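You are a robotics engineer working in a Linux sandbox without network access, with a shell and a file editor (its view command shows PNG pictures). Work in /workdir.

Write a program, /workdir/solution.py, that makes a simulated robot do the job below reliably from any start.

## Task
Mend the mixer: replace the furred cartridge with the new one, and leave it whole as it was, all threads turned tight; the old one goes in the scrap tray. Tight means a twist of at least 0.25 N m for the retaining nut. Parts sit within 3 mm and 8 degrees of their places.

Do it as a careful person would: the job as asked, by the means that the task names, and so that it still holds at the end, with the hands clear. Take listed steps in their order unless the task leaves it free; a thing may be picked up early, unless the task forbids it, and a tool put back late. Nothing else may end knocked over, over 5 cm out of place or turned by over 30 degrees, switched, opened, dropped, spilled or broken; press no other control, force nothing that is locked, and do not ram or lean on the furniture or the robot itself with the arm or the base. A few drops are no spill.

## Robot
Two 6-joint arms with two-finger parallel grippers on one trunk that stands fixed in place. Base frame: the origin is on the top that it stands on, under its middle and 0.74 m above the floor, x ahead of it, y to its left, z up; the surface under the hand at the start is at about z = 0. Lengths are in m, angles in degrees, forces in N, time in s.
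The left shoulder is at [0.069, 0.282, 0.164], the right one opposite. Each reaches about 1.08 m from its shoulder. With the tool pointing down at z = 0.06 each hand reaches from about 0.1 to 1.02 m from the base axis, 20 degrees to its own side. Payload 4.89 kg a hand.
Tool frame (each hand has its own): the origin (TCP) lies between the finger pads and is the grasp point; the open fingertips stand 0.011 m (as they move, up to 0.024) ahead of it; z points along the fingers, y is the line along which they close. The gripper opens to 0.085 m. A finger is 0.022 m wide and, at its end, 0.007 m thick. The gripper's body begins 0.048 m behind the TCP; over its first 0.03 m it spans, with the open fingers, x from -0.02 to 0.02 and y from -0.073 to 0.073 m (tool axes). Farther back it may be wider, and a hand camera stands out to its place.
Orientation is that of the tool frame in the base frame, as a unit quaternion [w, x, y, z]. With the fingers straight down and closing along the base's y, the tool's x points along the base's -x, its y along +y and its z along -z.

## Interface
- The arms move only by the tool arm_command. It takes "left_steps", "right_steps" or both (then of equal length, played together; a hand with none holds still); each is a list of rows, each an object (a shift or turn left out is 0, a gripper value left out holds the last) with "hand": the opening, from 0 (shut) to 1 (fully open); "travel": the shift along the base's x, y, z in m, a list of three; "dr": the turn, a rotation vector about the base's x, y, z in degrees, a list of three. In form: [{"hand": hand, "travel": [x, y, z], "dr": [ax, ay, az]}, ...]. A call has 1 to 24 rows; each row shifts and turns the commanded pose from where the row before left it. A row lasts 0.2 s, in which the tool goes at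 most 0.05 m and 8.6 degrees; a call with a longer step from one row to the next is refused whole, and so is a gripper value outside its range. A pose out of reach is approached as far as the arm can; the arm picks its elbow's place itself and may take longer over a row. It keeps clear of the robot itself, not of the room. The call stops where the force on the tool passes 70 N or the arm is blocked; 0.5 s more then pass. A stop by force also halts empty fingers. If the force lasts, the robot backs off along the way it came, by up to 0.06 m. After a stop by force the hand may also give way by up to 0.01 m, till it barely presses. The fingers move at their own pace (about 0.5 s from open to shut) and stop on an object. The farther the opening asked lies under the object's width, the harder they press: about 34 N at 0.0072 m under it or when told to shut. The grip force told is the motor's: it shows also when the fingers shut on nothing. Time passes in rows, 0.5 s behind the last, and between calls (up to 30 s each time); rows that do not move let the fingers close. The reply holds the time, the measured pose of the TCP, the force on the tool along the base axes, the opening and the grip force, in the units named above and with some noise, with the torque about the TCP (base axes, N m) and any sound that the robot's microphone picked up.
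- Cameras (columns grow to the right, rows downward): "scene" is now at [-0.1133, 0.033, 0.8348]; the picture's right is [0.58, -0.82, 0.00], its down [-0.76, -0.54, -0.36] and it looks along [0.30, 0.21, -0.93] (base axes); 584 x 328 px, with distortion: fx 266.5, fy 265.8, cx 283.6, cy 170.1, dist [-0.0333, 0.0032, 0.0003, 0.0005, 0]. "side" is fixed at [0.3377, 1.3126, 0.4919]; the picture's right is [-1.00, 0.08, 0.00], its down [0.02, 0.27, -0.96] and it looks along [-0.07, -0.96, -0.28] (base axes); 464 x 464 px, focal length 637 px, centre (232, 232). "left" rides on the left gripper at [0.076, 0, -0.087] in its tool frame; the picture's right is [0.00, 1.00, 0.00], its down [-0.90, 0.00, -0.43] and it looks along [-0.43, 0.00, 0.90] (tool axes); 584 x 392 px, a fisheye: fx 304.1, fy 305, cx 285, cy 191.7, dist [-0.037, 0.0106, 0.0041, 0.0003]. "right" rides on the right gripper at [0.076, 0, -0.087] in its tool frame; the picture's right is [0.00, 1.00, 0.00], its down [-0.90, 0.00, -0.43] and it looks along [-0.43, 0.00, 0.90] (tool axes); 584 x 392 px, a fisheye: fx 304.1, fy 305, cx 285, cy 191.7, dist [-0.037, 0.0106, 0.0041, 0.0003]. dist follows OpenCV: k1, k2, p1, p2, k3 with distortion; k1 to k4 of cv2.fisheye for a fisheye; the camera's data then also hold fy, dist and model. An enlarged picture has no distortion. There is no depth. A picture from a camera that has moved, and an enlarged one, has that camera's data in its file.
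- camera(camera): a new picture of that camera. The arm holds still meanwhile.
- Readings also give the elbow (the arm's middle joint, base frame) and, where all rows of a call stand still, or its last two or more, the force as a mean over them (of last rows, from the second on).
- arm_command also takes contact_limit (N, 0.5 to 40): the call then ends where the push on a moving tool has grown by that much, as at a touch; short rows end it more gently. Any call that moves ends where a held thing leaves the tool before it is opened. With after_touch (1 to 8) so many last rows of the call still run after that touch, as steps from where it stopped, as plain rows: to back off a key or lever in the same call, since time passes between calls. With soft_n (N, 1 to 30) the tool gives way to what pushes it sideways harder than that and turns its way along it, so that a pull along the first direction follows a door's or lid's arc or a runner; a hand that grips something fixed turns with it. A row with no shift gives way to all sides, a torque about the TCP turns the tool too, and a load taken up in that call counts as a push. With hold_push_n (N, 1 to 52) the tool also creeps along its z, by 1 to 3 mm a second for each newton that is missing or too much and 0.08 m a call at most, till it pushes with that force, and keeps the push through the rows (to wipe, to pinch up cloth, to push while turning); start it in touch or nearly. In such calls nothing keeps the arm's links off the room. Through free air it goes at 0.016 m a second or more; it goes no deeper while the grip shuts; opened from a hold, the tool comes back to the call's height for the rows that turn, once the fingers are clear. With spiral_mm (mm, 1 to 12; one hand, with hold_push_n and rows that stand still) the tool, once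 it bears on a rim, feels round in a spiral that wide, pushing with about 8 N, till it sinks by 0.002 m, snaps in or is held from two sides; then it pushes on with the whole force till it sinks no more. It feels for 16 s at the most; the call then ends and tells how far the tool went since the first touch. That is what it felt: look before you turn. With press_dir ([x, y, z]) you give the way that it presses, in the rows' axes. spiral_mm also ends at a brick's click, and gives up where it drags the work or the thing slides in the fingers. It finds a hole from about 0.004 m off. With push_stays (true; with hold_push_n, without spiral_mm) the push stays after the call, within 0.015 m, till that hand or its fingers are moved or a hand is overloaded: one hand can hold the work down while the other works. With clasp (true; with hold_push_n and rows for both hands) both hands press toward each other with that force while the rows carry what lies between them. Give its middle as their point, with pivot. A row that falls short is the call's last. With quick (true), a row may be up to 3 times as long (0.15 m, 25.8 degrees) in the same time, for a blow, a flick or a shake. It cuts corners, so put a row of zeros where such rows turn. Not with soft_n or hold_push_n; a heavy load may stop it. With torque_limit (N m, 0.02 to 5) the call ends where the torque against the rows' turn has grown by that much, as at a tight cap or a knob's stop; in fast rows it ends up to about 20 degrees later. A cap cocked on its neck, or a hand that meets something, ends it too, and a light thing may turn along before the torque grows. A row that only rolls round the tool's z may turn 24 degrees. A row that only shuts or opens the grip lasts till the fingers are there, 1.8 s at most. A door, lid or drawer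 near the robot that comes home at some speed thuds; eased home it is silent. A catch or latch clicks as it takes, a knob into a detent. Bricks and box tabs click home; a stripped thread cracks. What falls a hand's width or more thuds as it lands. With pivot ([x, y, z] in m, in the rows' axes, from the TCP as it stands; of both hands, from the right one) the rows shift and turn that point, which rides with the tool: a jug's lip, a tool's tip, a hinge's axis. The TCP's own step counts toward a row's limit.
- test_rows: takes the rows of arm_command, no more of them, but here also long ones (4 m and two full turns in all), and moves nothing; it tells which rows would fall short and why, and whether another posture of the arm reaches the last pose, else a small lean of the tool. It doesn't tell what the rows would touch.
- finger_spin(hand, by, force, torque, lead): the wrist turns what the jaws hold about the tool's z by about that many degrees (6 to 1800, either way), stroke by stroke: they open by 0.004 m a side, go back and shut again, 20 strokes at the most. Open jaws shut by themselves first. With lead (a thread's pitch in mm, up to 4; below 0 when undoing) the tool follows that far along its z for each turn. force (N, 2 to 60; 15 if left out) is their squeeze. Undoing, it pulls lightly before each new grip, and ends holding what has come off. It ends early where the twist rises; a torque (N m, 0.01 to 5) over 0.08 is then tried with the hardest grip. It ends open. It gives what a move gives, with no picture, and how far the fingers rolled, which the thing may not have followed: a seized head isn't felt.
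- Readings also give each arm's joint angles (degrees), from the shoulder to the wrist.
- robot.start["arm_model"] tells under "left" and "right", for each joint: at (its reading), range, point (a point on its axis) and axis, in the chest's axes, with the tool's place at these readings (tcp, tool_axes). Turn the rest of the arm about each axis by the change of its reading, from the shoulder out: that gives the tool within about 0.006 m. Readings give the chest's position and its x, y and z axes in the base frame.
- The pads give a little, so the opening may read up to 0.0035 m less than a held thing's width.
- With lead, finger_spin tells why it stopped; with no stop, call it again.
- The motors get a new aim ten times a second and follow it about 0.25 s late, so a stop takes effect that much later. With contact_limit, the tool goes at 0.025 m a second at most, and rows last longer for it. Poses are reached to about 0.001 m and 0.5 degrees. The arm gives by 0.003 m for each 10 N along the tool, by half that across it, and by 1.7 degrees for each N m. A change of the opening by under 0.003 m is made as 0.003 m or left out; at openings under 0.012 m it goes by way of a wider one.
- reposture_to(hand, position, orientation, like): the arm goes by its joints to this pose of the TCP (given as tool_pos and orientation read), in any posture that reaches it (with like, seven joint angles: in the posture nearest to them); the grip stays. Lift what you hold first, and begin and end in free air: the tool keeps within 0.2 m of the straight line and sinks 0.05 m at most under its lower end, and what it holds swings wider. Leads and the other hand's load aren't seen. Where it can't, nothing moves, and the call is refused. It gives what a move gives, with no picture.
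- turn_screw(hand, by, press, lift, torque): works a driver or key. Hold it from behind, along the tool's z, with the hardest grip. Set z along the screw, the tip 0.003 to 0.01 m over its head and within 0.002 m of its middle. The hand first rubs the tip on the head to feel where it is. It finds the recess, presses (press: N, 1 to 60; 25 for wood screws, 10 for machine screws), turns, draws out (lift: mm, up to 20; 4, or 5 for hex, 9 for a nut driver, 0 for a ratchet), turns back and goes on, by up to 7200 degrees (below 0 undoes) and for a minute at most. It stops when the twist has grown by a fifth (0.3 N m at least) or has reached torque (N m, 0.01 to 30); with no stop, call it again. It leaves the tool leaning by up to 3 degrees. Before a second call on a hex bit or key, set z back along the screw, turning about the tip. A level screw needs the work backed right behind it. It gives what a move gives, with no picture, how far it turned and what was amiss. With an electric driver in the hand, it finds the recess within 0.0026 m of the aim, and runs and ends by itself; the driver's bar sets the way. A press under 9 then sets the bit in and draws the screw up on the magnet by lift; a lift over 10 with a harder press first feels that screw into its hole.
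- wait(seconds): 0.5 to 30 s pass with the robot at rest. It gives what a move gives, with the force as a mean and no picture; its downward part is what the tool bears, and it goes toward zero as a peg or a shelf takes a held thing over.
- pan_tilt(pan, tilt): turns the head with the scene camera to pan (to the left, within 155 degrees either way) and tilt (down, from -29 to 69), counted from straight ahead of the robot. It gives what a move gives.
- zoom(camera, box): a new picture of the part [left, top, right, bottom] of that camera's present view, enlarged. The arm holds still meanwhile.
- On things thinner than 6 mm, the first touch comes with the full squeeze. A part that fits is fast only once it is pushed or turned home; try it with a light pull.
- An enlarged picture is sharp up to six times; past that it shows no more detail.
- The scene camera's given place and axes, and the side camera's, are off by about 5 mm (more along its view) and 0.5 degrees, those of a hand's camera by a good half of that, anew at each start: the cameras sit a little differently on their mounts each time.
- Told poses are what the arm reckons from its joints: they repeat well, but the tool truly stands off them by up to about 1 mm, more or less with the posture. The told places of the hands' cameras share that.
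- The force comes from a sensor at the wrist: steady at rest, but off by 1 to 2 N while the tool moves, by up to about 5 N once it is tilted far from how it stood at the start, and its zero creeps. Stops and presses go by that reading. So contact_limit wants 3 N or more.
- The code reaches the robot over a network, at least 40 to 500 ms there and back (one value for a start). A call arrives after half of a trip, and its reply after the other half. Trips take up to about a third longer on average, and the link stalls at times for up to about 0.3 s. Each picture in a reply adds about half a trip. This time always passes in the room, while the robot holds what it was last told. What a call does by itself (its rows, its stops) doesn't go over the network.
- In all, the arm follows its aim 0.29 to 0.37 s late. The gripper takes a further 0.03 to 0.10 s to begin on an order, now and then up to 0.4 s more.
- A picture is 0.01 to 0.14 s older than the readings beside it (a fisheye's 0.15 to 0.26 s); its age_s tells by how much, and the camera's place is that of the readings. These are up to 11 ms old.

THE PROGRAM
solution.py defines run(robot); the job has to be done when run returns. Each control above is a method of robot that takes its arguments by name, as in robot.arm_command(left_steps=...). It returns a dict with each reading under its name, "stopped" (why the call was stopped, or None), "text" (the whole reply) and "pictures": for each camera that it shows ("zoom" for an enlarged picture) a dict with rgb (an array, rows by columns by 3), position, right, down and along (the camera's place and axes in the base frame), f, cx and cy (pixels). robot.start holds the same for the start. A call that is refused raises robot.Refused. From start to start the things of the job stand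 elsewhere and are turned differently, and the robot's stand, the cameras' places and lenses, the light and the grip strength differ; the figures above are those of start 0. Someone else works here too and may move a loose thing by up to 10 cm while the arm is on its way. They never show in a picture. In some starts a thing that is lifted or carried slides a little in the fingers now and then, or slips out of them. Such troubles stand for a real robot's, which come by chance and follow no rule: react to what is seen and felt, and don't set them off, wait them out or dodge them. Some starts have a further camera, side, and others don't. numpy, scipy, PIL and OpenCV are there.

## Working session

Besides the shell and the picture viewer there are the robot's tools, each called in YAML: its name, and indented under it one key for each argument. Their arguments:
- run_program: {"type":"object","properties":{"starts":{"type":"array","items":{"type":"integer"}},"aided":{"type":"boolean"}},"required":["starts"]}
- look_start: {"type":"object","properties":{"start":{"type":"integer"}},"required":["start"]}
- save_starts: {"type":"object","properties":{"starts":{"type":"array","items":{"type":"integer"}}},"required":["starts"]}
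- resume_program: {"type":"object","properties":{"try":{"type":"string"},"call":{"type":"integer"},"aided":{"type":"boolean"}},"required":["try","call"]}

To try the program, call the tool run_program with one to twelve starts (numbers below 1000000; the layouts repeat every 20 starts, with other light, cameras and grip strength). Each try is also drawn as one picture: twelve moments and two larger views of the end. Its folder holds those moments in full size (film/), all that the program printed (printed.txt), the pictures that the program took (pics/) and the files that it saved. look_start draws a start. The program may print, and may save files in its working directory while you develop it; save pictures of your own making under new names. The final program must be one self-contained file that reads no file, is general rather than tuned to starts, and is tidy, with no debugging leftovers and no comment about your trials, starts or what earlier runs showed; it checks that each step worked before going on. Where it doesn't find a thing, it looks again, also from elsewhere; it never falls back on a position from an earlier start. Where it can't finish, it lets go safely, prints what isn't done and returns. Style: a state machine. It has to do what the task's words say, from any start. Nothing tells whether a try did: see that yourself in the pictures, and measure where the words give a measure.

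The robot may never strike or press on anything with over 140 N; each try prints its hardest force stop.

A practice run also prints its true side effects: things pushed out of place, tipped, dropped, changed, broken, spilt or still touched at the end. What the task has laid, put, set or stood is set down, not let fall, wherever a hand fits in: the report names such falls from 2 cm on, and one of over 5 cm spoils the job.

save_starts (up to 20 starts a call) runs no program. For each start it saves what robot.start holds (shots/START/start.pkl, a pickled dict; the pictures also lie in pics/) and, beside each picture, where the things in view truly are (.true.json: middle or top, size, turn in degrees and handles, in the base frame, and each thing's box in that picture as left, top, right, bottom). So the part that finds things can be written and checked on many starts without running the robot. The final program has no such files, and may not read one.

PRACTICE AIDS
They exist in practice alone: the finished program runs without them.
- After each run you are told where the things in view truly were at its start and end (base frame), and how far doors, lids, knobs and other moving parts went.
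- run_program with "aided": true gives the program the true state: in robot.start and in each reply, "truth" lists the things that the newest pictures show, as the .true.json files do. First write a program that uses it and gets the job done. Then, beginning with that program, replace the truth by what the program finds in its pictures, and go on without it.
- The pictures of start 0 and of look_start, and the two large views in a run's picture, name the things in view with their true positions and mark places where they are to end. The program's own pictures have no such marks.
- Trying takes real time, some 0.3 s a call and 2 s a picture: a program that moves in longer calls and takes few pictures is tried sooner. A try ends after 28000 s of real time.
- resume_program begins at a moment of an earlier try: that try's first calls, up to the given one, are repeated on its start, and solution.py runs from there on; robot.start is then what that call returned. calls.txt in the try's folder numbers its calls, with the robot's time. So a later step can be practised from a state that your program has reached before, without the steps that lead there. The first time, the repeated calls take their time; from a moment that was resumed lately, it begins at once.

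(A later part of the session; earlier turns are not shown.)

View /workdir/v/scenes0.png

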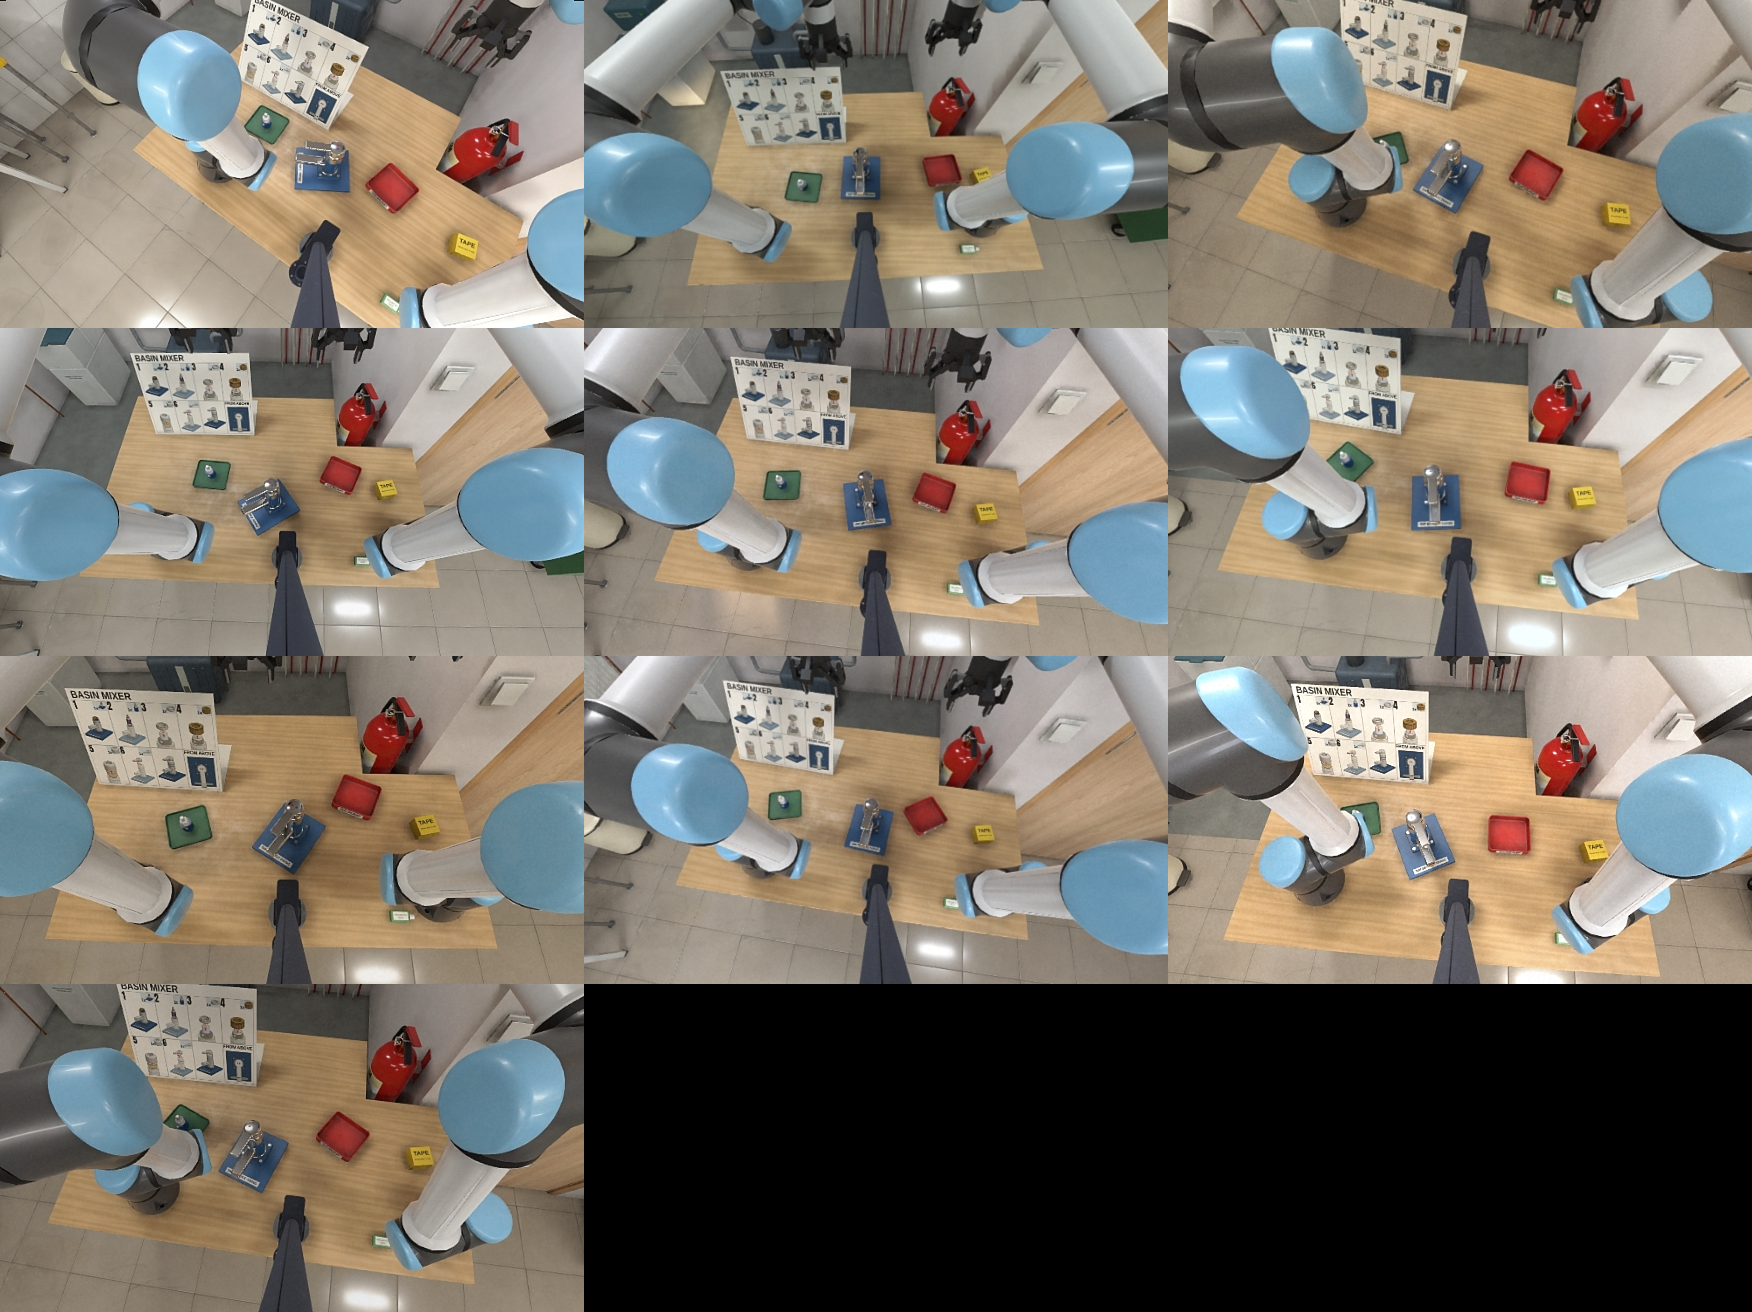

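View /workdir/v/scenes1.png

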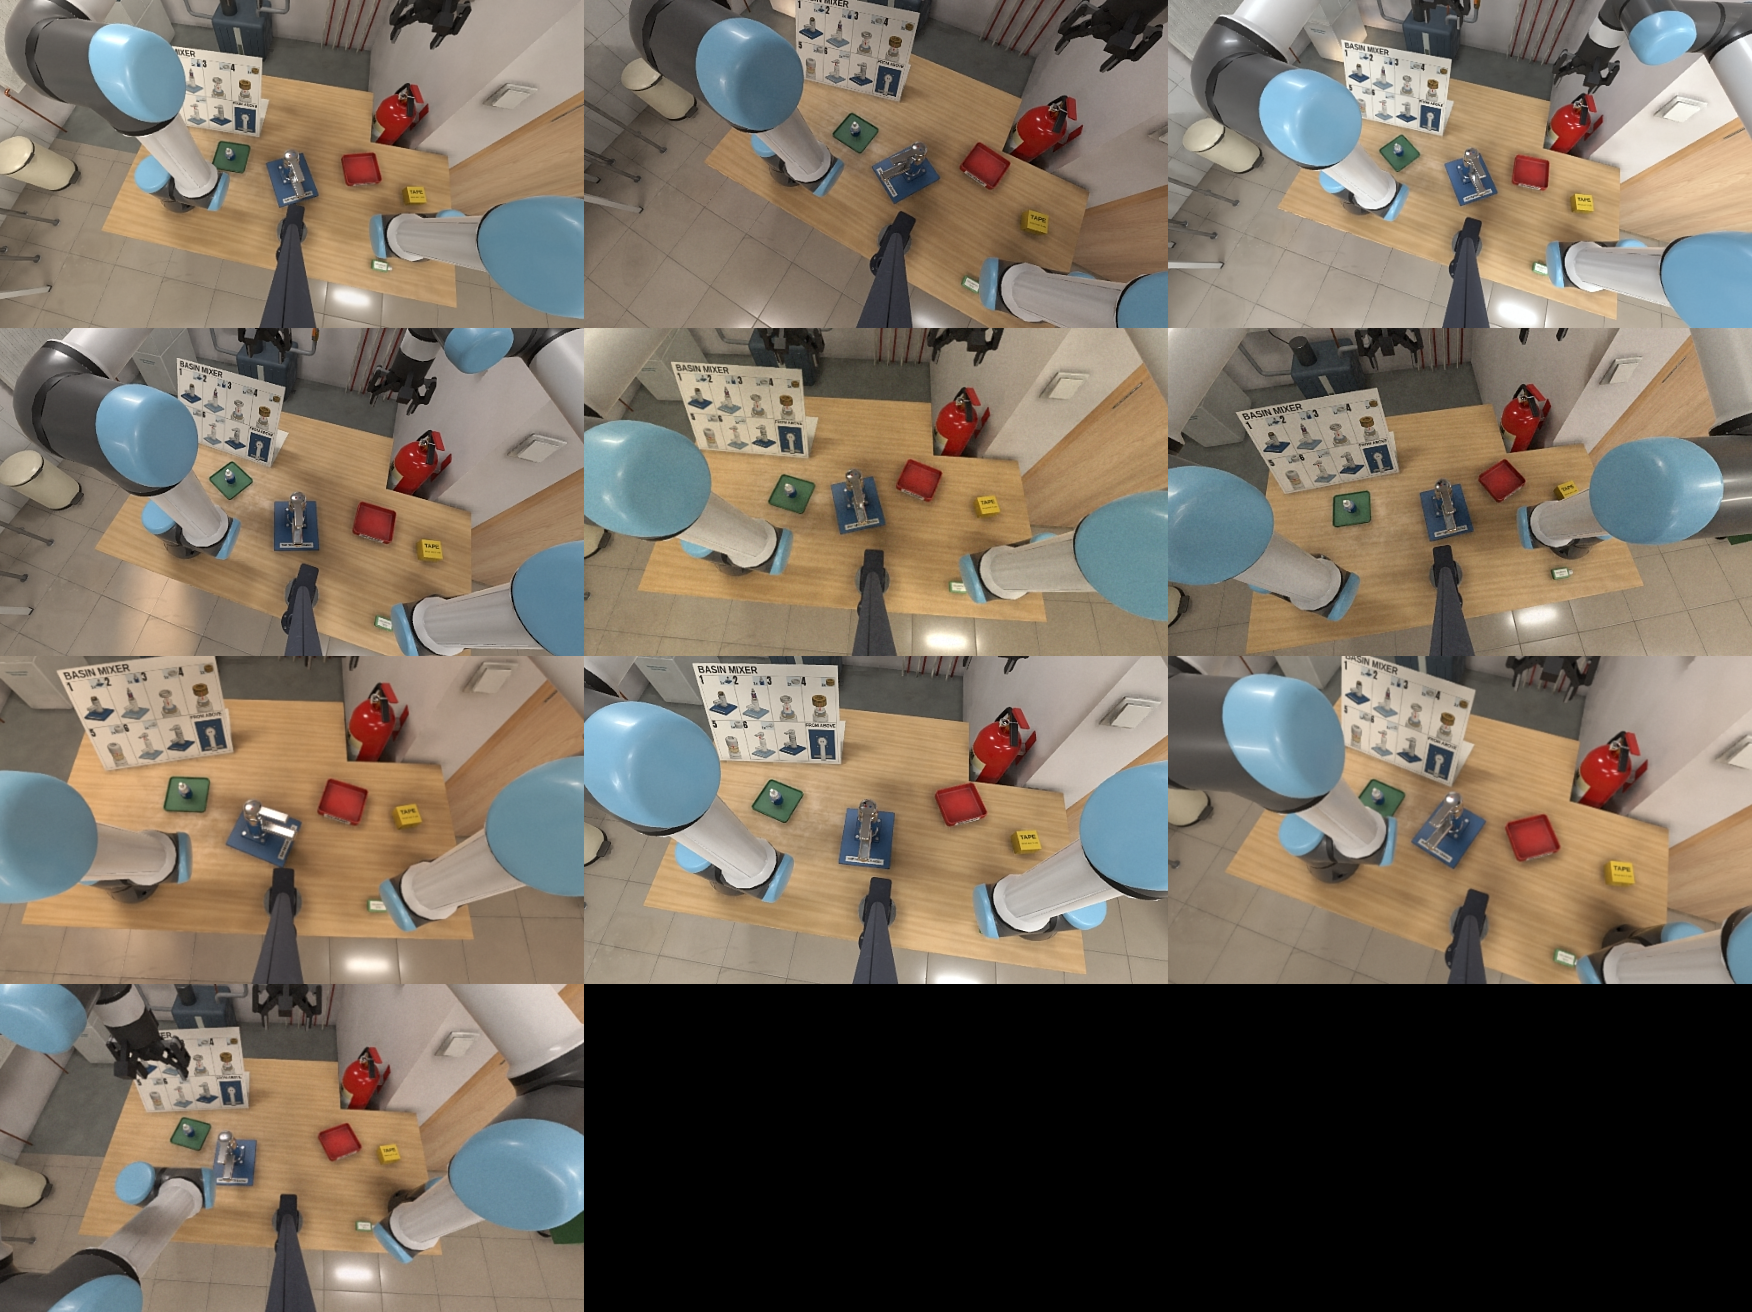

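```bash
cd /workdir; python3 -c "
import pickle,json,glob
for i in range(20):
    s=pickle.load(open(f'shots/{i}/start.pkl','rb'))
    T={}
    for f in glob.glob(f'shots/{i}/pics/*.true.json'):
        for t in json.load(open(f))['things']: T[t['name']]=t
    print(i,list(s['pictures']),s['left_tool_pos'],s['right_tool_pos'],s['text'].split('\n')[-1], s['chest position'] if 'chest position' in s else '')
    for n,t in T.items():
        if 'size' in t and n!='scrap':print('    ',n,t.get('centre'),t.get('size'),t.get('yaw'),t.get('foot_top_z'))
"
```

```text
0 ['scene', 'right', 'left', 'side'] [0.4667, 0.3113, 0.4447] [0.5585, -0.0545, 0.356] head pan, tilt: [35.3, 68.8] [-0.0, 0.0001, 0.164]
     guest room mixer [0.234, 0.125, 0.064] [0.15, 0.188, 0.127] -148.0 [0.0, 0.127]
     new cartridge [0.27, 0.379, 0.038] [0.035, 0.037, 0.068] -87.0 [0.004, 0.072]
     dome cover [0.246, 0.104, 0.131] [0.052, 0.052, 0.032] -148.0 [0.115, 0.148]
     tap lever [0.229, 0.133, 0.167] [0.048, 0.116, 0.032] -148.0 [0.151, 0.184]
     mixer leaflet [0.474, 0.396, 0.133] [0.42, 0.193, 0.265] -90.0 [0.0, 0.265]
     scrap tray [0.308, -0.1, 0.015] [0.13, 0.12, 0.03] -106.0 [0.0, 0.03]
1 ['scene', 'right', 'left', 'side'] [0.466, 0.0896, 0.3469] [0.4934, -0.2674, 0.3625] head pan, tilt: [-2.6, 66.2] [-0.0, 0.0, 0.1637]
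     guest room mixer [0.233, 0.008, 0.064] [0.15, 0.188, 0.127] -94.0 [0.0, 0.127]
     new cartridge [0.205, 0.232, 0.038] [0.035, 0.037, 0.068] -98.0 [0.004, 0.072]
     dome cover [0.257, 0.007, 0.131] [0.052, 0.052, 0.032] -94.0 [0.115, 0.148]
     tap lever [0.223, 0.009, 0.167] [0.048, 0.116, 0.032] -94.0 [0.151, 0.184]
     mixer leaflet [0.497, 0.277, 0.133] [0.42, 0.193, 0.265] -90.0 [0.0, 0.265]
     scrap tray [0.25, -0.311, 0.015] [0.13, 0.12, 0.03] -85.0 [0.0, 0.03]
2 ['scene', 'right', 'left', 'side'] [0.4725, 0.4963, 0.437] [0.5591, -0.0372, 0.3468] head pan, tilt: [17.7, 65.4] [0.0, 0.0001, 0.1641]
     guest room mixer [0.23, 0.138, 0.064] [0.15, 0.188, 0.127] -102.0 [0.0, 0.127]
     new cartridge [0.26, 0.36, 0.038] [0.035, 0.037, 0.068] -55.0 [0.004, 0.072]
     dome cover [0.253, 0.133, 0.131] [0.052, 0.052, 0.032] -102.0 [0.115, 0.148]
     tap lever [0.22, 0.141, 0.167] [0.048, 0.116, 0.032] -102.0 [0.151, 0.184]
     mixer leaflet [0.585, 0.418, 0.133] [0.42, 0.193, 0.265] -92.0 [0.0, 0.265]
     scrap tray [0.321, -0.116, 0.015] [0.13, 0.12, 0.03] -107.0 [0.0, 0.03]
3 ['scene', 'right', 'left', 'side'] [0.4303, 0.1994, 0.447] [0.46, -0.1174, 0.4024] head pan, tilt: [1.2, 68.5] [-0.0002, 0.0001, 0.164]
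     guest room mixer [0.187, 0.075, 0.064] [0.15, 0.188, 0.127] -146.0 [0.0, 0.127]
     new cartridge [0.313, 0.3, 0.038] [0.035, 0.037, 0.068] -94.0 [0.004, 0.072]
     dome cover [0.201, 0.055, 0.131] [0.052, 0.052, 0.032] -146.0 [0.115, 0.148]
     tap lever [0.182, 0.083, 0.167] [0.048, 0.116, 0.032] -146.0 [0.151, 0.184]
     scrap tray [0.32, -0.199, 0.015] [0.13, 0.12, 0.03] -115.0 [0.0, 0.03]
     mixer leaflet [0.601, 0.358, 0.133] [0.42, 0.193, 0.265] -90.0 [0.0, 0.265]
4 ['scene', 'right', 'left', 'side'] [0.5169, 0.2187, 0.388] [0.4535, -0.1408, 0.3751] head pan, tilt: [6.5, 65.2] [-0.0001, 0.0001, 0.1639]
     guest room mixer [0.256, 0.053, 0.064] [0.15, 0.188, 0.127] -76.0 [0.0, 0.127]
     new cartridge [0.302, 0.371, 0.038] [0.035, 0.037, 0.068] -82.0 [0.004, 0.072]
     dome cover [0.279, 0.058, 0.131] [0.052, 0.052, 0.032] -76.0 [0.115, 0.148]
     tap lever [0.246, 0.05, 0.167] [0.048, 0.116, 0.032] -76.0 [0.151, 0.184]
     mixer leaflet [0.588, 0.357, 0.133] [0.42, 0.193, 0.265] -92.0 [0.0, 0.265]
     scrap tray [0.326, -0.187, 0.015] [0.13, 0.12, 0.03] -108.0 [0.0, 0.03]
5 ['scene', 'right', 'left', 'side'] [0.5368, 0.4078, 0.4004] [0.4684, -0.0745, 0.4093] head pan, tilt: [6.6, 68.0] [-0.0002, 0.0, 0.1638]
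     guest room mixer [0.199, 0.091, 0.064] [0.15, 0.188, 0.127] -82.0 [0.0, 0.127]
     new cartridge [0.308, 0.402, 0.038] [0.035, 0.037, 0.068] -122.0 [0.004, 0.072]
     dome cover [0.223, 0.095, 0.131] [0.052, 0.052, 0.032] -82.0 [0.115, 0.148]
     tap lever [0.189, 0.09, 0.167] [0.048, 0.116, 0.032] -82.0 [0.151, 0.184]
     mixer leaflet [0.557, 0.447, 0.133] [0.42, 0.193, 0.265] -95.0 [0.0, 0.265]
6 ['scene', 'right', 'left', 'side'] [0.465, 0.0926, 0.3732] [0.4751, -0.2983, 0.4271] head pan, tilt: [1.3, 66.2] [0.0, -0.0001, 0.1639]
     guest room mixer [0.224, -0.001, 0.064] [0.15, 0.188, 0.127] -122.0 [0.0, 0.127]
     new cartridge [0.256, 0.309, 0.038] [0.035, 0.037, 0.068] -72.0 [0.004, 0.072]
     dome cover [0.244, -0.014, 0.131] [0.052, 0.052, 0.032] -122.0 [0.115, 0.148]
     tap lever [0.216, 0.004, 0.167] [0.048, 0.116, 0.032] -122.0 [0.151, 0.184]
     mixer leaflet [0.492, 0.42, 0.133] [0.42, 0.193, 0.265] -93.0 [0.0, 0.265]
     scrap tray [0.363, -0.214, 0.015] [0.13, 0.12, 0.03] -113.0 [0.0, 0.03]
7 ['scene', 'right', 'left', 'side'] [0.5058, 0.2435, 0.354] [0.4449, -0.1667, 0.3951] head pan, tilt: [8.4, 66.9] [-0.0001, 0.0, 0.164]
     guest room mixer [0.223, 0.057, 0.064] [0.15, 0.188, 0.127] -95.0 [0.0, 0.127]
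     new cartridge [0.281, 0.402, 0.038] [0.035, 0.037, 0.068] -75.0 [0.004, 0.072]
     dome cover [0.247, 0.055, 0.131] [0.052, 0.052, 0.032] -95.0 [0.115, 0.148]
     tap lever [0.214, 0.058, 0.167] [0.048, 0.116, 0.032] -95.0 [0.151, 0.184]
     mixer leaflet [0.557, 0.447, 0.133] [0.42, 0.193, 0.265] -94.0 [0.0, 0.265]
     scrap tray [0.309, -0.146, 0.015] [0.13, 0.12, 0.03] -56.0 [0.0, 0.03]
     spares tray [0.282, 0.402, 0.006] [0.13, 0.12, 0.012] -75.0 [0.0, 0.012]
8 ['scene', 'right', 'left', 'side'] [0.5266, 0.5525, 0.4141] [0.4744, -0.0032, 0.4096] head pan, tilt: [4.4, 65.0] [-0.0, 0.0001, 0.1639]
     guest room mixer [0.194, 0.119, 0.064] [0.15, 0.188, 0.127] -63.0 [0.0, 0.127]
     new cartridge [0.269, 0.339, 0.038] [0.035, 0.037, 0.068] -75.0 [0.004, 0.072]
     dome cover [0.215, 0.13, 0.131] [0.052, 0.052, 0.032] -63.0 [0.115, 0.148]
     tap lever [0.185, 0.115, 0.167] [0.048, 0.116, 0.032] -63.0 [0.151, 0.184]
     mixer leaflet [0.53, 0.336, 0.133] [0.42, 0.193, 0.265] -92.0 [0.0, 0.265]
9 ['scene', 'right', 'left', 'side'] [0.4488, 0.4591, 0.4328] [0.5602, -0.0307, 0.3669] head pan, tilt: [7.7, 68.0] [0.0001, 0.0001, 0.164]
     guest room mixer [0.198, 0.141, 0.064] [0.15, 0.188, 0.127] -109.0 [0.0, 0.127]
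     new cartridge [0.278, 0.386, 0.038] [0.035, 0.037, 0.068] -114.0 [0.004, 0.072]
     dome cover [0.221, 0.133, 0.131] [0.052, 0.052, 0.032] -109.0 [0.115, 0.148]
     tap lever [0.189, 0.144, 0.167] [0.048, 0.116, 0.032] -109.0 [0.151, 0.184]
     mixer leaflet [0.554, 0.389, 0.133] [0.42, 0.193, 0.265] -89.0 [0.0, 0.265]
10 ['scene', 'right', 'left', 'side'] [0.5824, 0.2665, 0.3805] [0.4318, -0.1966, 0.4476] head pan, tilt: [11.7, 68.3] [0.0, -0.0, 0.164]
     guest room mixer [0.187, 0.034, 0.064] [0.15, 0.188, 0.127] -62.0 [0.0, 0.127]
     new cartridge [0.235, 0.283, 0.038] [0.035, 0.037, 0.068] -88.0 [0.004, 0.072]
     dome cover [0.208, 0.045, 0.131] [0.052, 0.052, 0.032] -62.0 [0.115, 0.148]
     tap lever [0.179, 0.029, 0.167] [0.048, 0.116, 0.032] -62.0 [0.151, 0.184]
     mixer leaflet [0.435, 0.408, 0.133] [0.42, 0.193, 0.265] -89.0 [0.0, 0.265]
11 ['scene', 'right', 'left', 'side'] [0.501, 0.2514, 0.409] [0.4466, -0.162, 0.4395] head pan, tilt: [28.9, 68.8] [0.0, 0.0003, 0.164]
     guest room mixer [0.22, 0.069, 0.064] [0.15, 0.188, 0.127] -122.0 [0.0, 0.127]
     new cartridge [0.275, 0.292, 0.038] [0.035, 0.037, 0.068] -97.0 [0.004, 0.072]
     dome cover [0.24, 0.056, 0.131] [0.052, 0.052, 0.032] -122.0 [0.115, 0.148]
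     tap lever [0.211, 0.074, 0.167] [0.048, 0.116, 0.032] -122.0 [0.151, 0.184]
     mixer leaflet [0.522, 0.439, 0.133] [0.42, 0.193, 0.265] -78.0 [0.0, 0.265]
     scrap tray [0.372, -0.158, 0.015] [0.13, 0.12, 0.03] -101.0 [0.0, 0.03]
12 ['scene', 'right', 'left', 'side'] [0.5099, 0.2336, 0.422] [0.4467, -0.1616, 0.3566] head pan, tilt: [16.8, 65.6] [0.0, 0.0, 0.1641]
     guest room mixer [0.241, 0.05, 0.064] [0.15, 0.188, 0.127] -53.0 [0.0, 0.127]
     new cartridge [0.267, 0.355, 0.038] [0.035, 0.037, 0.068] -122.0 [0.004, 0.072]
     dome cover [0.26, 0.064, 0.131] [0.052, 0.052, 0.032] -53.0 [0.115, 0.148]
     tap lever [0.233, 0.044, 0.167] [0.048, 0.116, 0.032] -53.0 [0.151, 0.184]
     scrap tray [0.332, -0.163, 0.015] [0.13, 0.12, 0.03] -86.0 [0.0, 0.03]
     mixer leaflet [0.483, 0.428, 0.133] [0.42, 0.193, 0.265] -88.0 [0.0, 0.265]
     tape carton [0.26, -0.36, 0.021] [0.06, 0.058, 0.042] -79.0 [0.0, 0.042]
13 ['scene', 'right', 'left', 'side'] [0.5397, 0.2863, 0.3807] [0.4678, -0.083, 0.3674] head pan, tilt: [17.9, 63.0] [0.0, -0.0001, 0.1641]
     guest room mixer [0.212, 0.081, 0.064] [0.15, 0.188, 0.127] -71.0 [0.0, 0.127]
     new cartridge [0.313, 0.37, 0.038] [0.035, 0.037, 0.068] -117.0 [0.004, 0.072]
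     dome cover [0.235, 0.089, 0.131] [0.052, 0.052, 0.032] -71.0 [0.115, 0.148]
     tap lever [0.203, 0.078, 0.167] [0.048, 0.116, 0.032] -71.0 [0.151, 0.184]
     mixer leaflet [0.527, 0.449, 0.133] [0.42, 0.193, 0.265] -94.0 [0.0, 0.265]
     scrap tray [0.306, -0.173, 0.015] [0.13, 0.12, 0.03] -91.0 [0.0, 0.03]
     spares tray [0.314, 0.37, 0.006] [0.13, 0.12, 0.012] -117.0 [0.0, 0.012]
14 ['scene', 'right', 'left', 'side'] [0.5107, 0.2323, 0.3432] [0.4484, -0.1574, 0.4174] head pan, tilt: [3.6, 65.9] [0.0, -0.0, 0.164]
     guest room mixer [0.243, 0.064, 0.064] [0.15, 0.188, 0.127] -73.0 [0.0, 0.127]
     new cartridge [0.27, 0.292, 0.038] [0.035, 0.037, 0.068] -104.0 [0.004, 0.072]
     dome cover [0.266, 0.071, 0.131] [0.052, 0.052, 0.032] -73.0 [0.115, 0.148]
     tap lever [0.233, 0.061, 0.167] [0.048, 0.116, 0.032] -73.0 [0.151, 0.184]
     mixer leaflet [0.52, 0.464, 0.133] [0.42, 0.193, 0.265] -92.0 [0.0, 0.265]
     spares tray [0.271, 0.292, 0.006] [0.13, 0.12, 0.012] -104.0 [0.0, 0.012]
     scrap tray [0.347, -0.141, 0.015] [0.13, 0.12, 0.03] -111.0 [0.0, 0.03]
15 ['scene', 'right', 'left', 'side'] [0.4728, 0.0466, 0.4003] [0.464, -0.314, 0.4323] head pan, tilt: [-9.1, 66.9] [-0.0, -0.0002, 0.164]
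     guest room mixer [0.209, -0.031, 0.064] [0.15, 0.188, 0.127] -85.0 [0.0, 0.127]
     new cartridge [0.275, 0.291, 0.038] [0.035, 0.037, 0.068] -90.0 [0.004, 0.072]
     dome cover [0.233, -0.029, 0.131] [0.052, 0.052, 0.032] -85.0 [0.115, 0.148]
     tap lever [0.199, -0.032, 0.167] [0.048, 0.116, 0.032] -85.0 [0.151, 0.184]
     mixer leaflet [0.481, 0.33, 0.133] [0.42, 0.193, 0.265] -87.0 [0.0, 0.265]
16 ['scene', 'right', 'left', 'side'] [0.4577, 0.3245, 0.4231] [0.4666, -0.0891, 0.3663] head pan, tilt: [1.8, 68.2] [-0.0001, -0.0002, 0.164]
     guest room mixer [0.198, 0.057, 0.064] [0.15, 0.188, 0.127] -21.0 [0.0, 0.127]
     new cartridge [0.322, 0.308, 0.038] [0.035, 0.037, 0.068] -91.0 [0.004, 0.072]
     dome cover [0.207, 0.079, 0.131] [0.052, 0.052, 0.032] -21.0 [0.115, 0.148]
     tap lever [0.195, 0.047, 0.167] [0.048, 0.116, 0.032] -21.0 [0.151, 0.184]
     mixer leaflet [0.539, 0.403, 0.133] [0.42, 0.193, 0.265] -79.0 [0.0, 0.265]
     scrap tray [0.307, -0.173, 0.015] [0.13, 0.12, 0.03] -108.0 [0.0, 0.03]
     spares tray [0.323, 0.308, 0.006] [0.13, 0.12, 0.012] -91.0 [0.0, 0.012]
17 ['scene', 'right', 'left', 'side'] [0.5262, 0.1943, 0.4015] [0.533, -0.176, 0.3718] head pan, tilt: [8.3, 66.7] [-0.0002, 0.0001, 0.164]
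     guest room mixer [0.21, 0.057, 0.064] [0.15, 0.188, 0.127] -88.0 [0.0, 0.127]
     new cartridge [0.298, 0.361, 0.038] [0.035, 0.037, 0.068] -106.0 [0.004, 0.072]
     dome cover [0.234, 0.057, 0.131] [0.052, 0.052, 0.032] -88.0 [0.115, 0.148]
     tap lever [0.2, 0.056, 0.167] [0.048, 0.116, 0.032] -88.0 [0.151, 0.184]
     mixer leaflet [0.542, 0.403, 0.133] [0.42, 0.193, 0.265] -84.0 [0.0, 0.265]
     scrap tray [0.362, -0.216, 0.015] [0.13, 0.12, 0.03] -67.0 [0.0, 0.03]
18 ['scene', 'right', 'left', 'side'] [0.5163, 0.3991, 0.3719] [0.3885, -0.0006, 0.4367] head pan, tilt: [18.3, 65.2] [-0.0, 0.0, 0.1639]
     guest room mixer [0.237, 0.133, 0.064] [0.15, 0.188, 0.127] -105.0 [0.0, 0.127]
     new cartridge [0.273, 0.375, 0.038] [0.035, 0.037, 0.068] -98.0 [0.004, 0.072]
     dome cover [0.26, 0.127, 0.131] [0.052, 0.052, 0.032] -105.0 [0.115, 0.148]
     tap lever [0.227, 0.136, 0.167] [0.048, 0.116, 0.032] -105.0 [0.151, 0.184]
     mixer leaflet [0.512, 0.373, 0.133] [0.42, 0.193, 0.265] -97.0 [0.0, 0.265]
     spares tray [0.274, 0.374, 0.006] [0.13, 0.12, 0.012] -98.0 [0.0, 0.012]
19 ['scene', 'right', 'left', 'side'] [0.2556, 0.292, 0.4193] [0.3876, 0.024, 0.4483] head pan, tilt: [2.7, 67.0] [-0.0, -0.0001, 0.164]
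     guest room mixer [0.204, 0.204, 0.064] [0.15, 0.188, 0.127] -89.0 [0.0, 0.127]
     new cartridge [0.317, 0.392, 0.038] [0.035, 0.037, 0.068] -104.0 [0.004, 0.072]
     dome cover [0.228, 0.205, 0.131] [0.052, 0.052, 0.032] -89.0 [0.115, 0.148]
     tap lever [0.194, 0.204, 0.167] [0.048, 0.116, 0.032] -89.0 [0.151, 0.184]
     spares tray [0.318, 0.392, 0.006] [0.13, 0.12, 0.012] -104.0 [0.0, 0.012]
     mixer leaflet [0.524, 0.397, 0.133] [0.42, 0.193, 0.265] -85.0 [0.0, 0.265]
```

```bash
cd /workdir; cat > solution.py <<'EOF'
import numpy as np
def run(robot):
    s=robot.start
    print(s.get('truth'))
    r=robot.zoom(camera='scene',box=[60,25,240,145])
    print(r['text'])
    print({k:(v if k!='rgb' else v.shape) for k,v in r['pictures']['zoom'].items()})
    for b in ([70,40,150,90],[140,40,225,95],[85,85,160,140],[155,85,235,140]):
        r=robot.zoom(camera='scene',box=b)
    r=robot.zoom(camera='scene',box=[245,135,335,220])
    r=robot.zoom(camera='scene',box=[155,140,225,200])
    r=robot.zoom(camera='side',box=[180,180,320,340])
EOF
```

```text
(no output)
```

run_program:
  starts: [6]
  aided: true

```text
start 6: the program ran to its end; ended at 1 s after 8 calls; force stops 0; side effects: none; picture: runs/002_start6/film.png
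truly, at the start (base frame, m): guest room mixer middle [0.224, -0.001, 0.064], turned -122.0 degrees; new cartridge middle [0.256, 0.309, 0.038], turned -72.0 degrees; dome cover middle [0.244, -0.014, 0.131], turned -122.0 degrees; tap lever middle [0.216, 0.004, 0.167], turned -122.0 degrees; scrap top [0.363, -0.214, 0.004], turned -113.0 degrees; plant bay light switch middle [0.46, -0.505, 0.344], turned to 18.0 degrees (shut 0.0, open 18.0); mixer leaflet middle [0.492, 0.42, 0.133], turned -93.0 degrees; scrap tray middle [0.363, -0.214, 0.015], turned -113.0 degrees
truly, at the end (base frame, m): guest room mixer middle [0.224, -0.001, 0.064], turned -122.0 degrees; new cartridge middle [0.256, 0.309, 0.038], turned -72.0 degrees; dome cover middle [0.244, -0.014, 0.131], turned -122.0 degrees; tap lever middle [0.216, 0.004, 0.167], turned -122.0 degrees; scrap top [0.363, -0.214, 0.004], turned -113.0 degrees; plant bay light switch middle [0.46, -0.505, 0.344], turned to 18.0 degrees (shut 0.0, open 18.0); mixer leaflet middle [0.492, 0.42, 0.133], turned -93.0 degrees; scrap tray middle [0.363, -0.214, 0.015], turned -113.0 degrees
truly, parts that move: plant bay light switch turns from 0 (shut) to 18 (open) degrees: 18 at the start, 18 to 18 on the way, 18 at the end
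[{'name': 'guest room mixer', 'centre': [0.224, -0.001, 0.064], 'size': [0.15, 0.188, 0.127], 'yaw': -122.0, 'tilt': 0, 'foot_top_z': [0.0, 0.127]}, {'name': 'new cartridge', 'centre': [0.256, 0.309, 0.038], 'size': [0.035, 0.037, 0.068], 'yaw': -72.0, 'tilt': 0, 'foot_top_z': [0.004, 0.072]}, {'name': 'dome cover', 'centre': [0.244, -0.014, 0.131], 'size': [0.052, 0.052, 0.032], 'yaw': -122.0, 'tilt': 0, 'foot_top_z': [0.115, 0.148]}, {'name': 'tap lever', 'centre': [0.216, 0.004, 0.167], 'size': [0.048, 0.116, 0.032], 'yaw': -122.0, 'tilt': 0, 'foot_top_z': [0.151, 0.184]}, {'name': 'scrap', 'top': [0.363, -0.214, 0.004], 'size': [0.124, 0.114], 'yaw': -113.0}, {'name': 'plant bay light switch', 'centre': [0.46, -0.505, 0.344], 'handles': [[0.456, -0.505, 0.346]], 'moves': 'turns', 'axis': [0.0, 1.0, 0.0], 'pivot': [0.466, -0.505, 0.343], 'now': 18.0, 'shut_open': [0.0, 18.0]}, {'name': 'mixer leaflet', 'centre': [0.492, 0.42, 0.133], 'size': [0.42, 0.193, 0.265], 'yaw': -93.0, 'tilt': 0, 'foot_top_z': [0.0, 0.265]}, {'name': 'scrap tray', 'centre': [0.363, -0.214, 0.015], 'size': [0.13, 0.12, 0.03], 'yaw': -113.0, 'tilt': 0, 'foot_top_z': [0.0, 0.03]}]
2.63 times; it has an f, cx and cy of its own
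{'position': array([-0.0995,  0.0014,  0.8375]), 'right': array([ 0.0234, -0.9997,  0.    ]), 'down': array([-0.915 , -0.0215, -0.4028]), 'along': array([ 0.4027,  0.0094, -0.9153]), 'f': 772.4, 'cx': 651.8, 'cy': 393.5, 'age_s': 0.02, 'rgb': (327, 584, 3)}
```

```bash
cd /workdir; ls -R runs/002_start6; cat runs/002_start6/calls.txt; cat > mont.py <<'EOF'
import sys
from PIL import Image, ImageDraw
def mont(out,files,cols=3,scale=1.0):
    ims=[Image.open(f).convert('RGB') for f in files]
    ims=[i.resize((int(i.width*scale),int(i.height*scale)),Image.LANCZOS) for i in ims]
    w=max(i.width for i in ims);h=max(i.height for i in ims)
    rows=(len(ims)+cols-1)//cols
    W=Image.new('RGB',(w*cols,h*rows))
    for k,i in enumerate(ims):
        W.paste(i,((k%cols)*w,(k//cols)*h))
        ImageDraw.Draw(W).text(((k%cols)*w+3,(k//cols)*h+3),files[k].split('/')[-1],fill=(255,0,255))
    W.save(out)
if __name__=='__main__':
    mont(sys.argv[1],sys.argv[4:],int(sys.argv[2]),float(sys.argv[3]))
EOF
python3 mont.py v/a.png 3 1 runs/002_start6/pics/*zoom*.png
```

```text
runs/002_start6:
calls.txt
film
film.png
pics
printed.txt
solution.py

runs/002_start6/film:
00_0s.png
01_0s.png
02_0s.png
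03_0s.png
04_0s.png
05_0s.png
06_1s.png
07_1s.png
08_1s.png
09_1s.png
10_1s.png
11_1s.png

runs/002_start6/pics:
000_left.json
000_left.png
000_right.json
000_right.png
000_scene.json
000_scene.png
000_side.json
000_side.png
001_zoom.json
001_zoom.png
002_zoom.json
002_zoom.png
003_zoom.json
003_zoom.png
004_zoom.json
004_zoom.png
005_zoom.json
005_zoom.png
006_zoom.json
006_zoom.png
007_zoom.json
007_zoom.png
008_zoom.json
008_zoom.png
1 0.1 s zoom
2 0.2 s zoom
3 0.4 s zoom
4 0.5 s zoom
5 0.6 s zoom
6 0.8 s zoom
7 0.9 s zoom
8 1.0 s zoom
```

View /workdir/v/a.png

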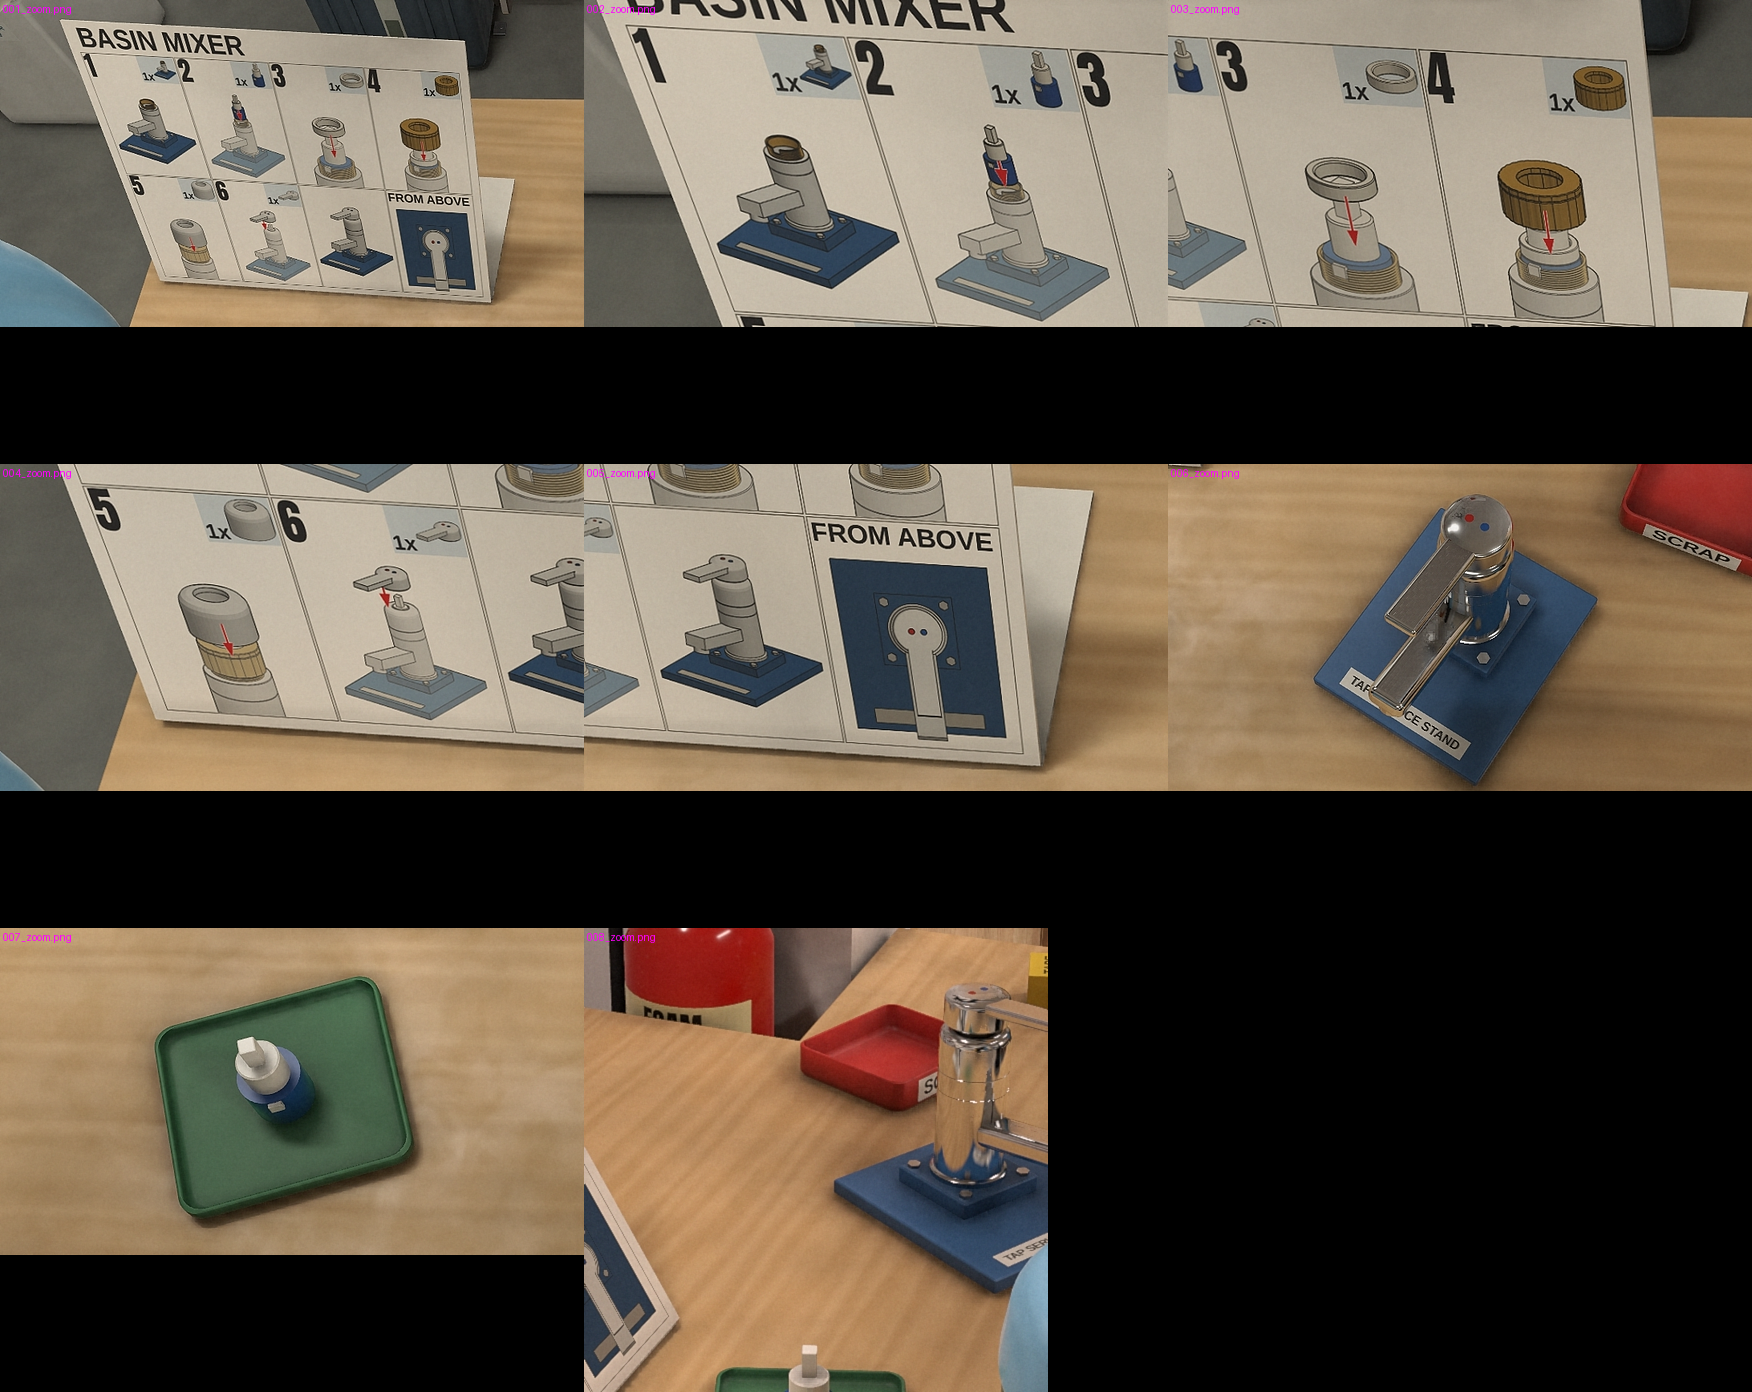

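```bash
cd /workdir; cat > lib.py <<'EOF'
import numpy as np, cv2, pickle, json
from scipy.spatial.transform import Rotation as Rot
np.set_printoptions(precision=4,suppress=True,linewidth=160)
R0=np.diag([-1.,1.,-1.])
def Rz(d): return Rot.from_euler('z',d,degrees=True).as_matrix()
def Ry(d): return Rot.from_euler('y',d,degrees=True).as_matrix()
def Rx(d): return Rot.from_euler('x',d,degrees=True).as_matrix()
def down(yaw,pitch=0): return Rz(yaw)@Ry(pitch)@R0
def q2R(q): return Rot.from_quat([q[1],q[2],q[3],q[0]]).as_matrix()
def project(pic,P):
    P=np.atleast_2d(P)-pic['position']
    x,y,z=P@pic['right'],P@pic['down'],P@pic['along']
    fy=pic.get('fy',pic['f']);m=pic.get('model')
    if m=='fisheye':
        r=np.hypot(x,y);th=np.arctan2(r,z);k=pic['dist']
        d=th*(1+k[0]*th**2+k[1]*th**4+k[2]*th**6+k[3]*th**8)/np.maximum(r,1e-9)
        a,b=x*d,y*d
    else:
        a,b=x/z,y/z
        if m:
            k=pic['dist'];r2=a*a+b*b;g=1+k[0]*r2+k[1]*r2**2+k[4]*r2**3
            a,b=a*g+2*k[2]*a*b+k[3]*(r2+2*a*a),b*g+k[2]*(r2+2*b*b)+2*k[3]*a*b
    return np.stack([pic['f']*a+pic['cx'],fy*b+pic['cy']],-1)
class Bot:
    def __init__(s,robot):
        s.r=robot;s.last=dict(robot.start);s.cam={}
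        s.truth={}
        s.note(robot.start)
    def note(s,r):
        for k,v in r.items():
            if k not in('pictures',): s.last[k]=v
        for k,v in (r.get('pictures') or {}).items(): s.cam[k]=v
        for t in r.get('truth') or []: s.truth[t['name']]=t
        return r
    def pos(s,h): return np.array(s.last[h+'_tool_pos'])
    def R(s,h): return q2R(s.last[h+'_orientation'])
    def yaw(s,h):
        R=s.R(h);return np.degrees(np.arctan2(-R[0,1],R[1,1]))
    def st(s,h,tag=''):
        l=s.last
        print(f"{tag:12s} t={l['time']:.1f} {h} p={s.pos(h)} yaw={s.yaw(h):.1f} F={l[h+'_force']} M={l[h+'_moment']} w={l[h+'_gripper_width']} g={l[h+'_gripper_force']} stop={l.get('stopped')}")
    def cmd(s,h,rows,**k):
        return s.note(s.r.arm_command(**{h+'_steps':rows},**k))
    def go(s,h,p=None,R=None,hand=None,v=0.045,w=8.0,settle=1,**k):
        p0=s.pos(h);Ra=s.R(h)
        d=np.zeros(3) if p is None else np.array(p)-p0
        rv=np.zeros(3) if R is None else Rot.from_matrix(R@Ra.T).as_rotvec(degrees=True)
        n=int(max(1,np.ceil(np.linalg.norm(d)/v),np.ceil(np.linalg.norm(rv)/w)))
        rows=[{'travel':list(map(float,d/n)),'dr':list(map(float,rv/n))} for i in range(n)]+[{}]*settle
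        if hand is not None: rows[0]=dict(rows[0],hand=float(hand))
        for i in range(0,len(rows),24):
            r=s.cmd(h,rows[i:i+24],**k)
            if r['stopped']: print('STOP',r['stopped']);break
        return r
    def by(s,h,d=(0,0,0),dr=(0,0,0),n=1,still=0,hand=None,**k):
        rows=[{'travel':[float(x)/n for x in d],'dr':[float(x)/n for x in dr]} for i in range(n)]+[{}]*still
        if hand is not None: rows[0]=dict(rows[0],hand=float(hand))
        return s.cmd(h,rows,**k)
    def grip(s,h,w,still=2):
        return s.cmd(h,[{'hand':float(np.clip(w/0.085,0,1))}]+[{}]*still)
    def camera(s,c): return s.note(s.r.camera(camera=c))['pictures'][c]
    def zoom(s,c,P,half):
        pic=s.camera(c)
        uv=project(pic,P)[0];dist=np.linalg.norm(np.array(P)-pic['position'])
        H,W=pic['rgb'].shape[:2]
        hh=half/dist*pic['f'];hw=hh*W/H
        x0=np.clip(uv[0]-hw,0,W-2*hw);y0=np.clip(uv[1]-hh,0,H-2*hh)
        return s.note(s.r.zoom(camera=c,box=[float(x0),float(y0),float(x0+2*hw),float(y0+2*hh)]))['pictures']['zoom']
EOF
cat > mk.sh <<'EOF'
#!/bin/bash
cat /workdir/lib.py - > /workdir/solution.py
EOF
chmod +x mk.sh
./mk.sh <<'EOF'
def run(robot):
    b=Bot(robot)
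    print(b.last['text'])
    L=np.array(b.truth['mixer leaflet']['centre'])
    A=np.array(b.truth['dome cover']['centre'])
    C=np.array(b.truth['new cartridge']['centre'])
    r=b.go('left',[0.36,0.35,0.30],down(0,-15));print(r['text']);print(r.keys(),r['pictures'].keys())
    b.camera('left')
    for y,z,x in[(0.37,0.19,0.52),(0.27,0.19,0.52),(0.47,0.19,0.52),(0.57,0.07,0.45)]:
        b.zoom('left',[x,y,z],0.06)
    b.go('left',[C[0],C[1],0.2],down(0))
    b.go('left',[C[0],C[1],0.11],down(0));b.st('left')
    b.zoom('left',C,0.045)
    b.go('right',[A[0],A[1],0.3],down(0))
    b.go('right',[A[0],A[1],0.23],down(0));b.st('right')
    print(b.last['text'])
    b.zoom('right',A+[0,0,0.03],0.045)
    b.zoom('side',A+[0,0,0.0],0.07)
EOF
```

```text
(no output)
```

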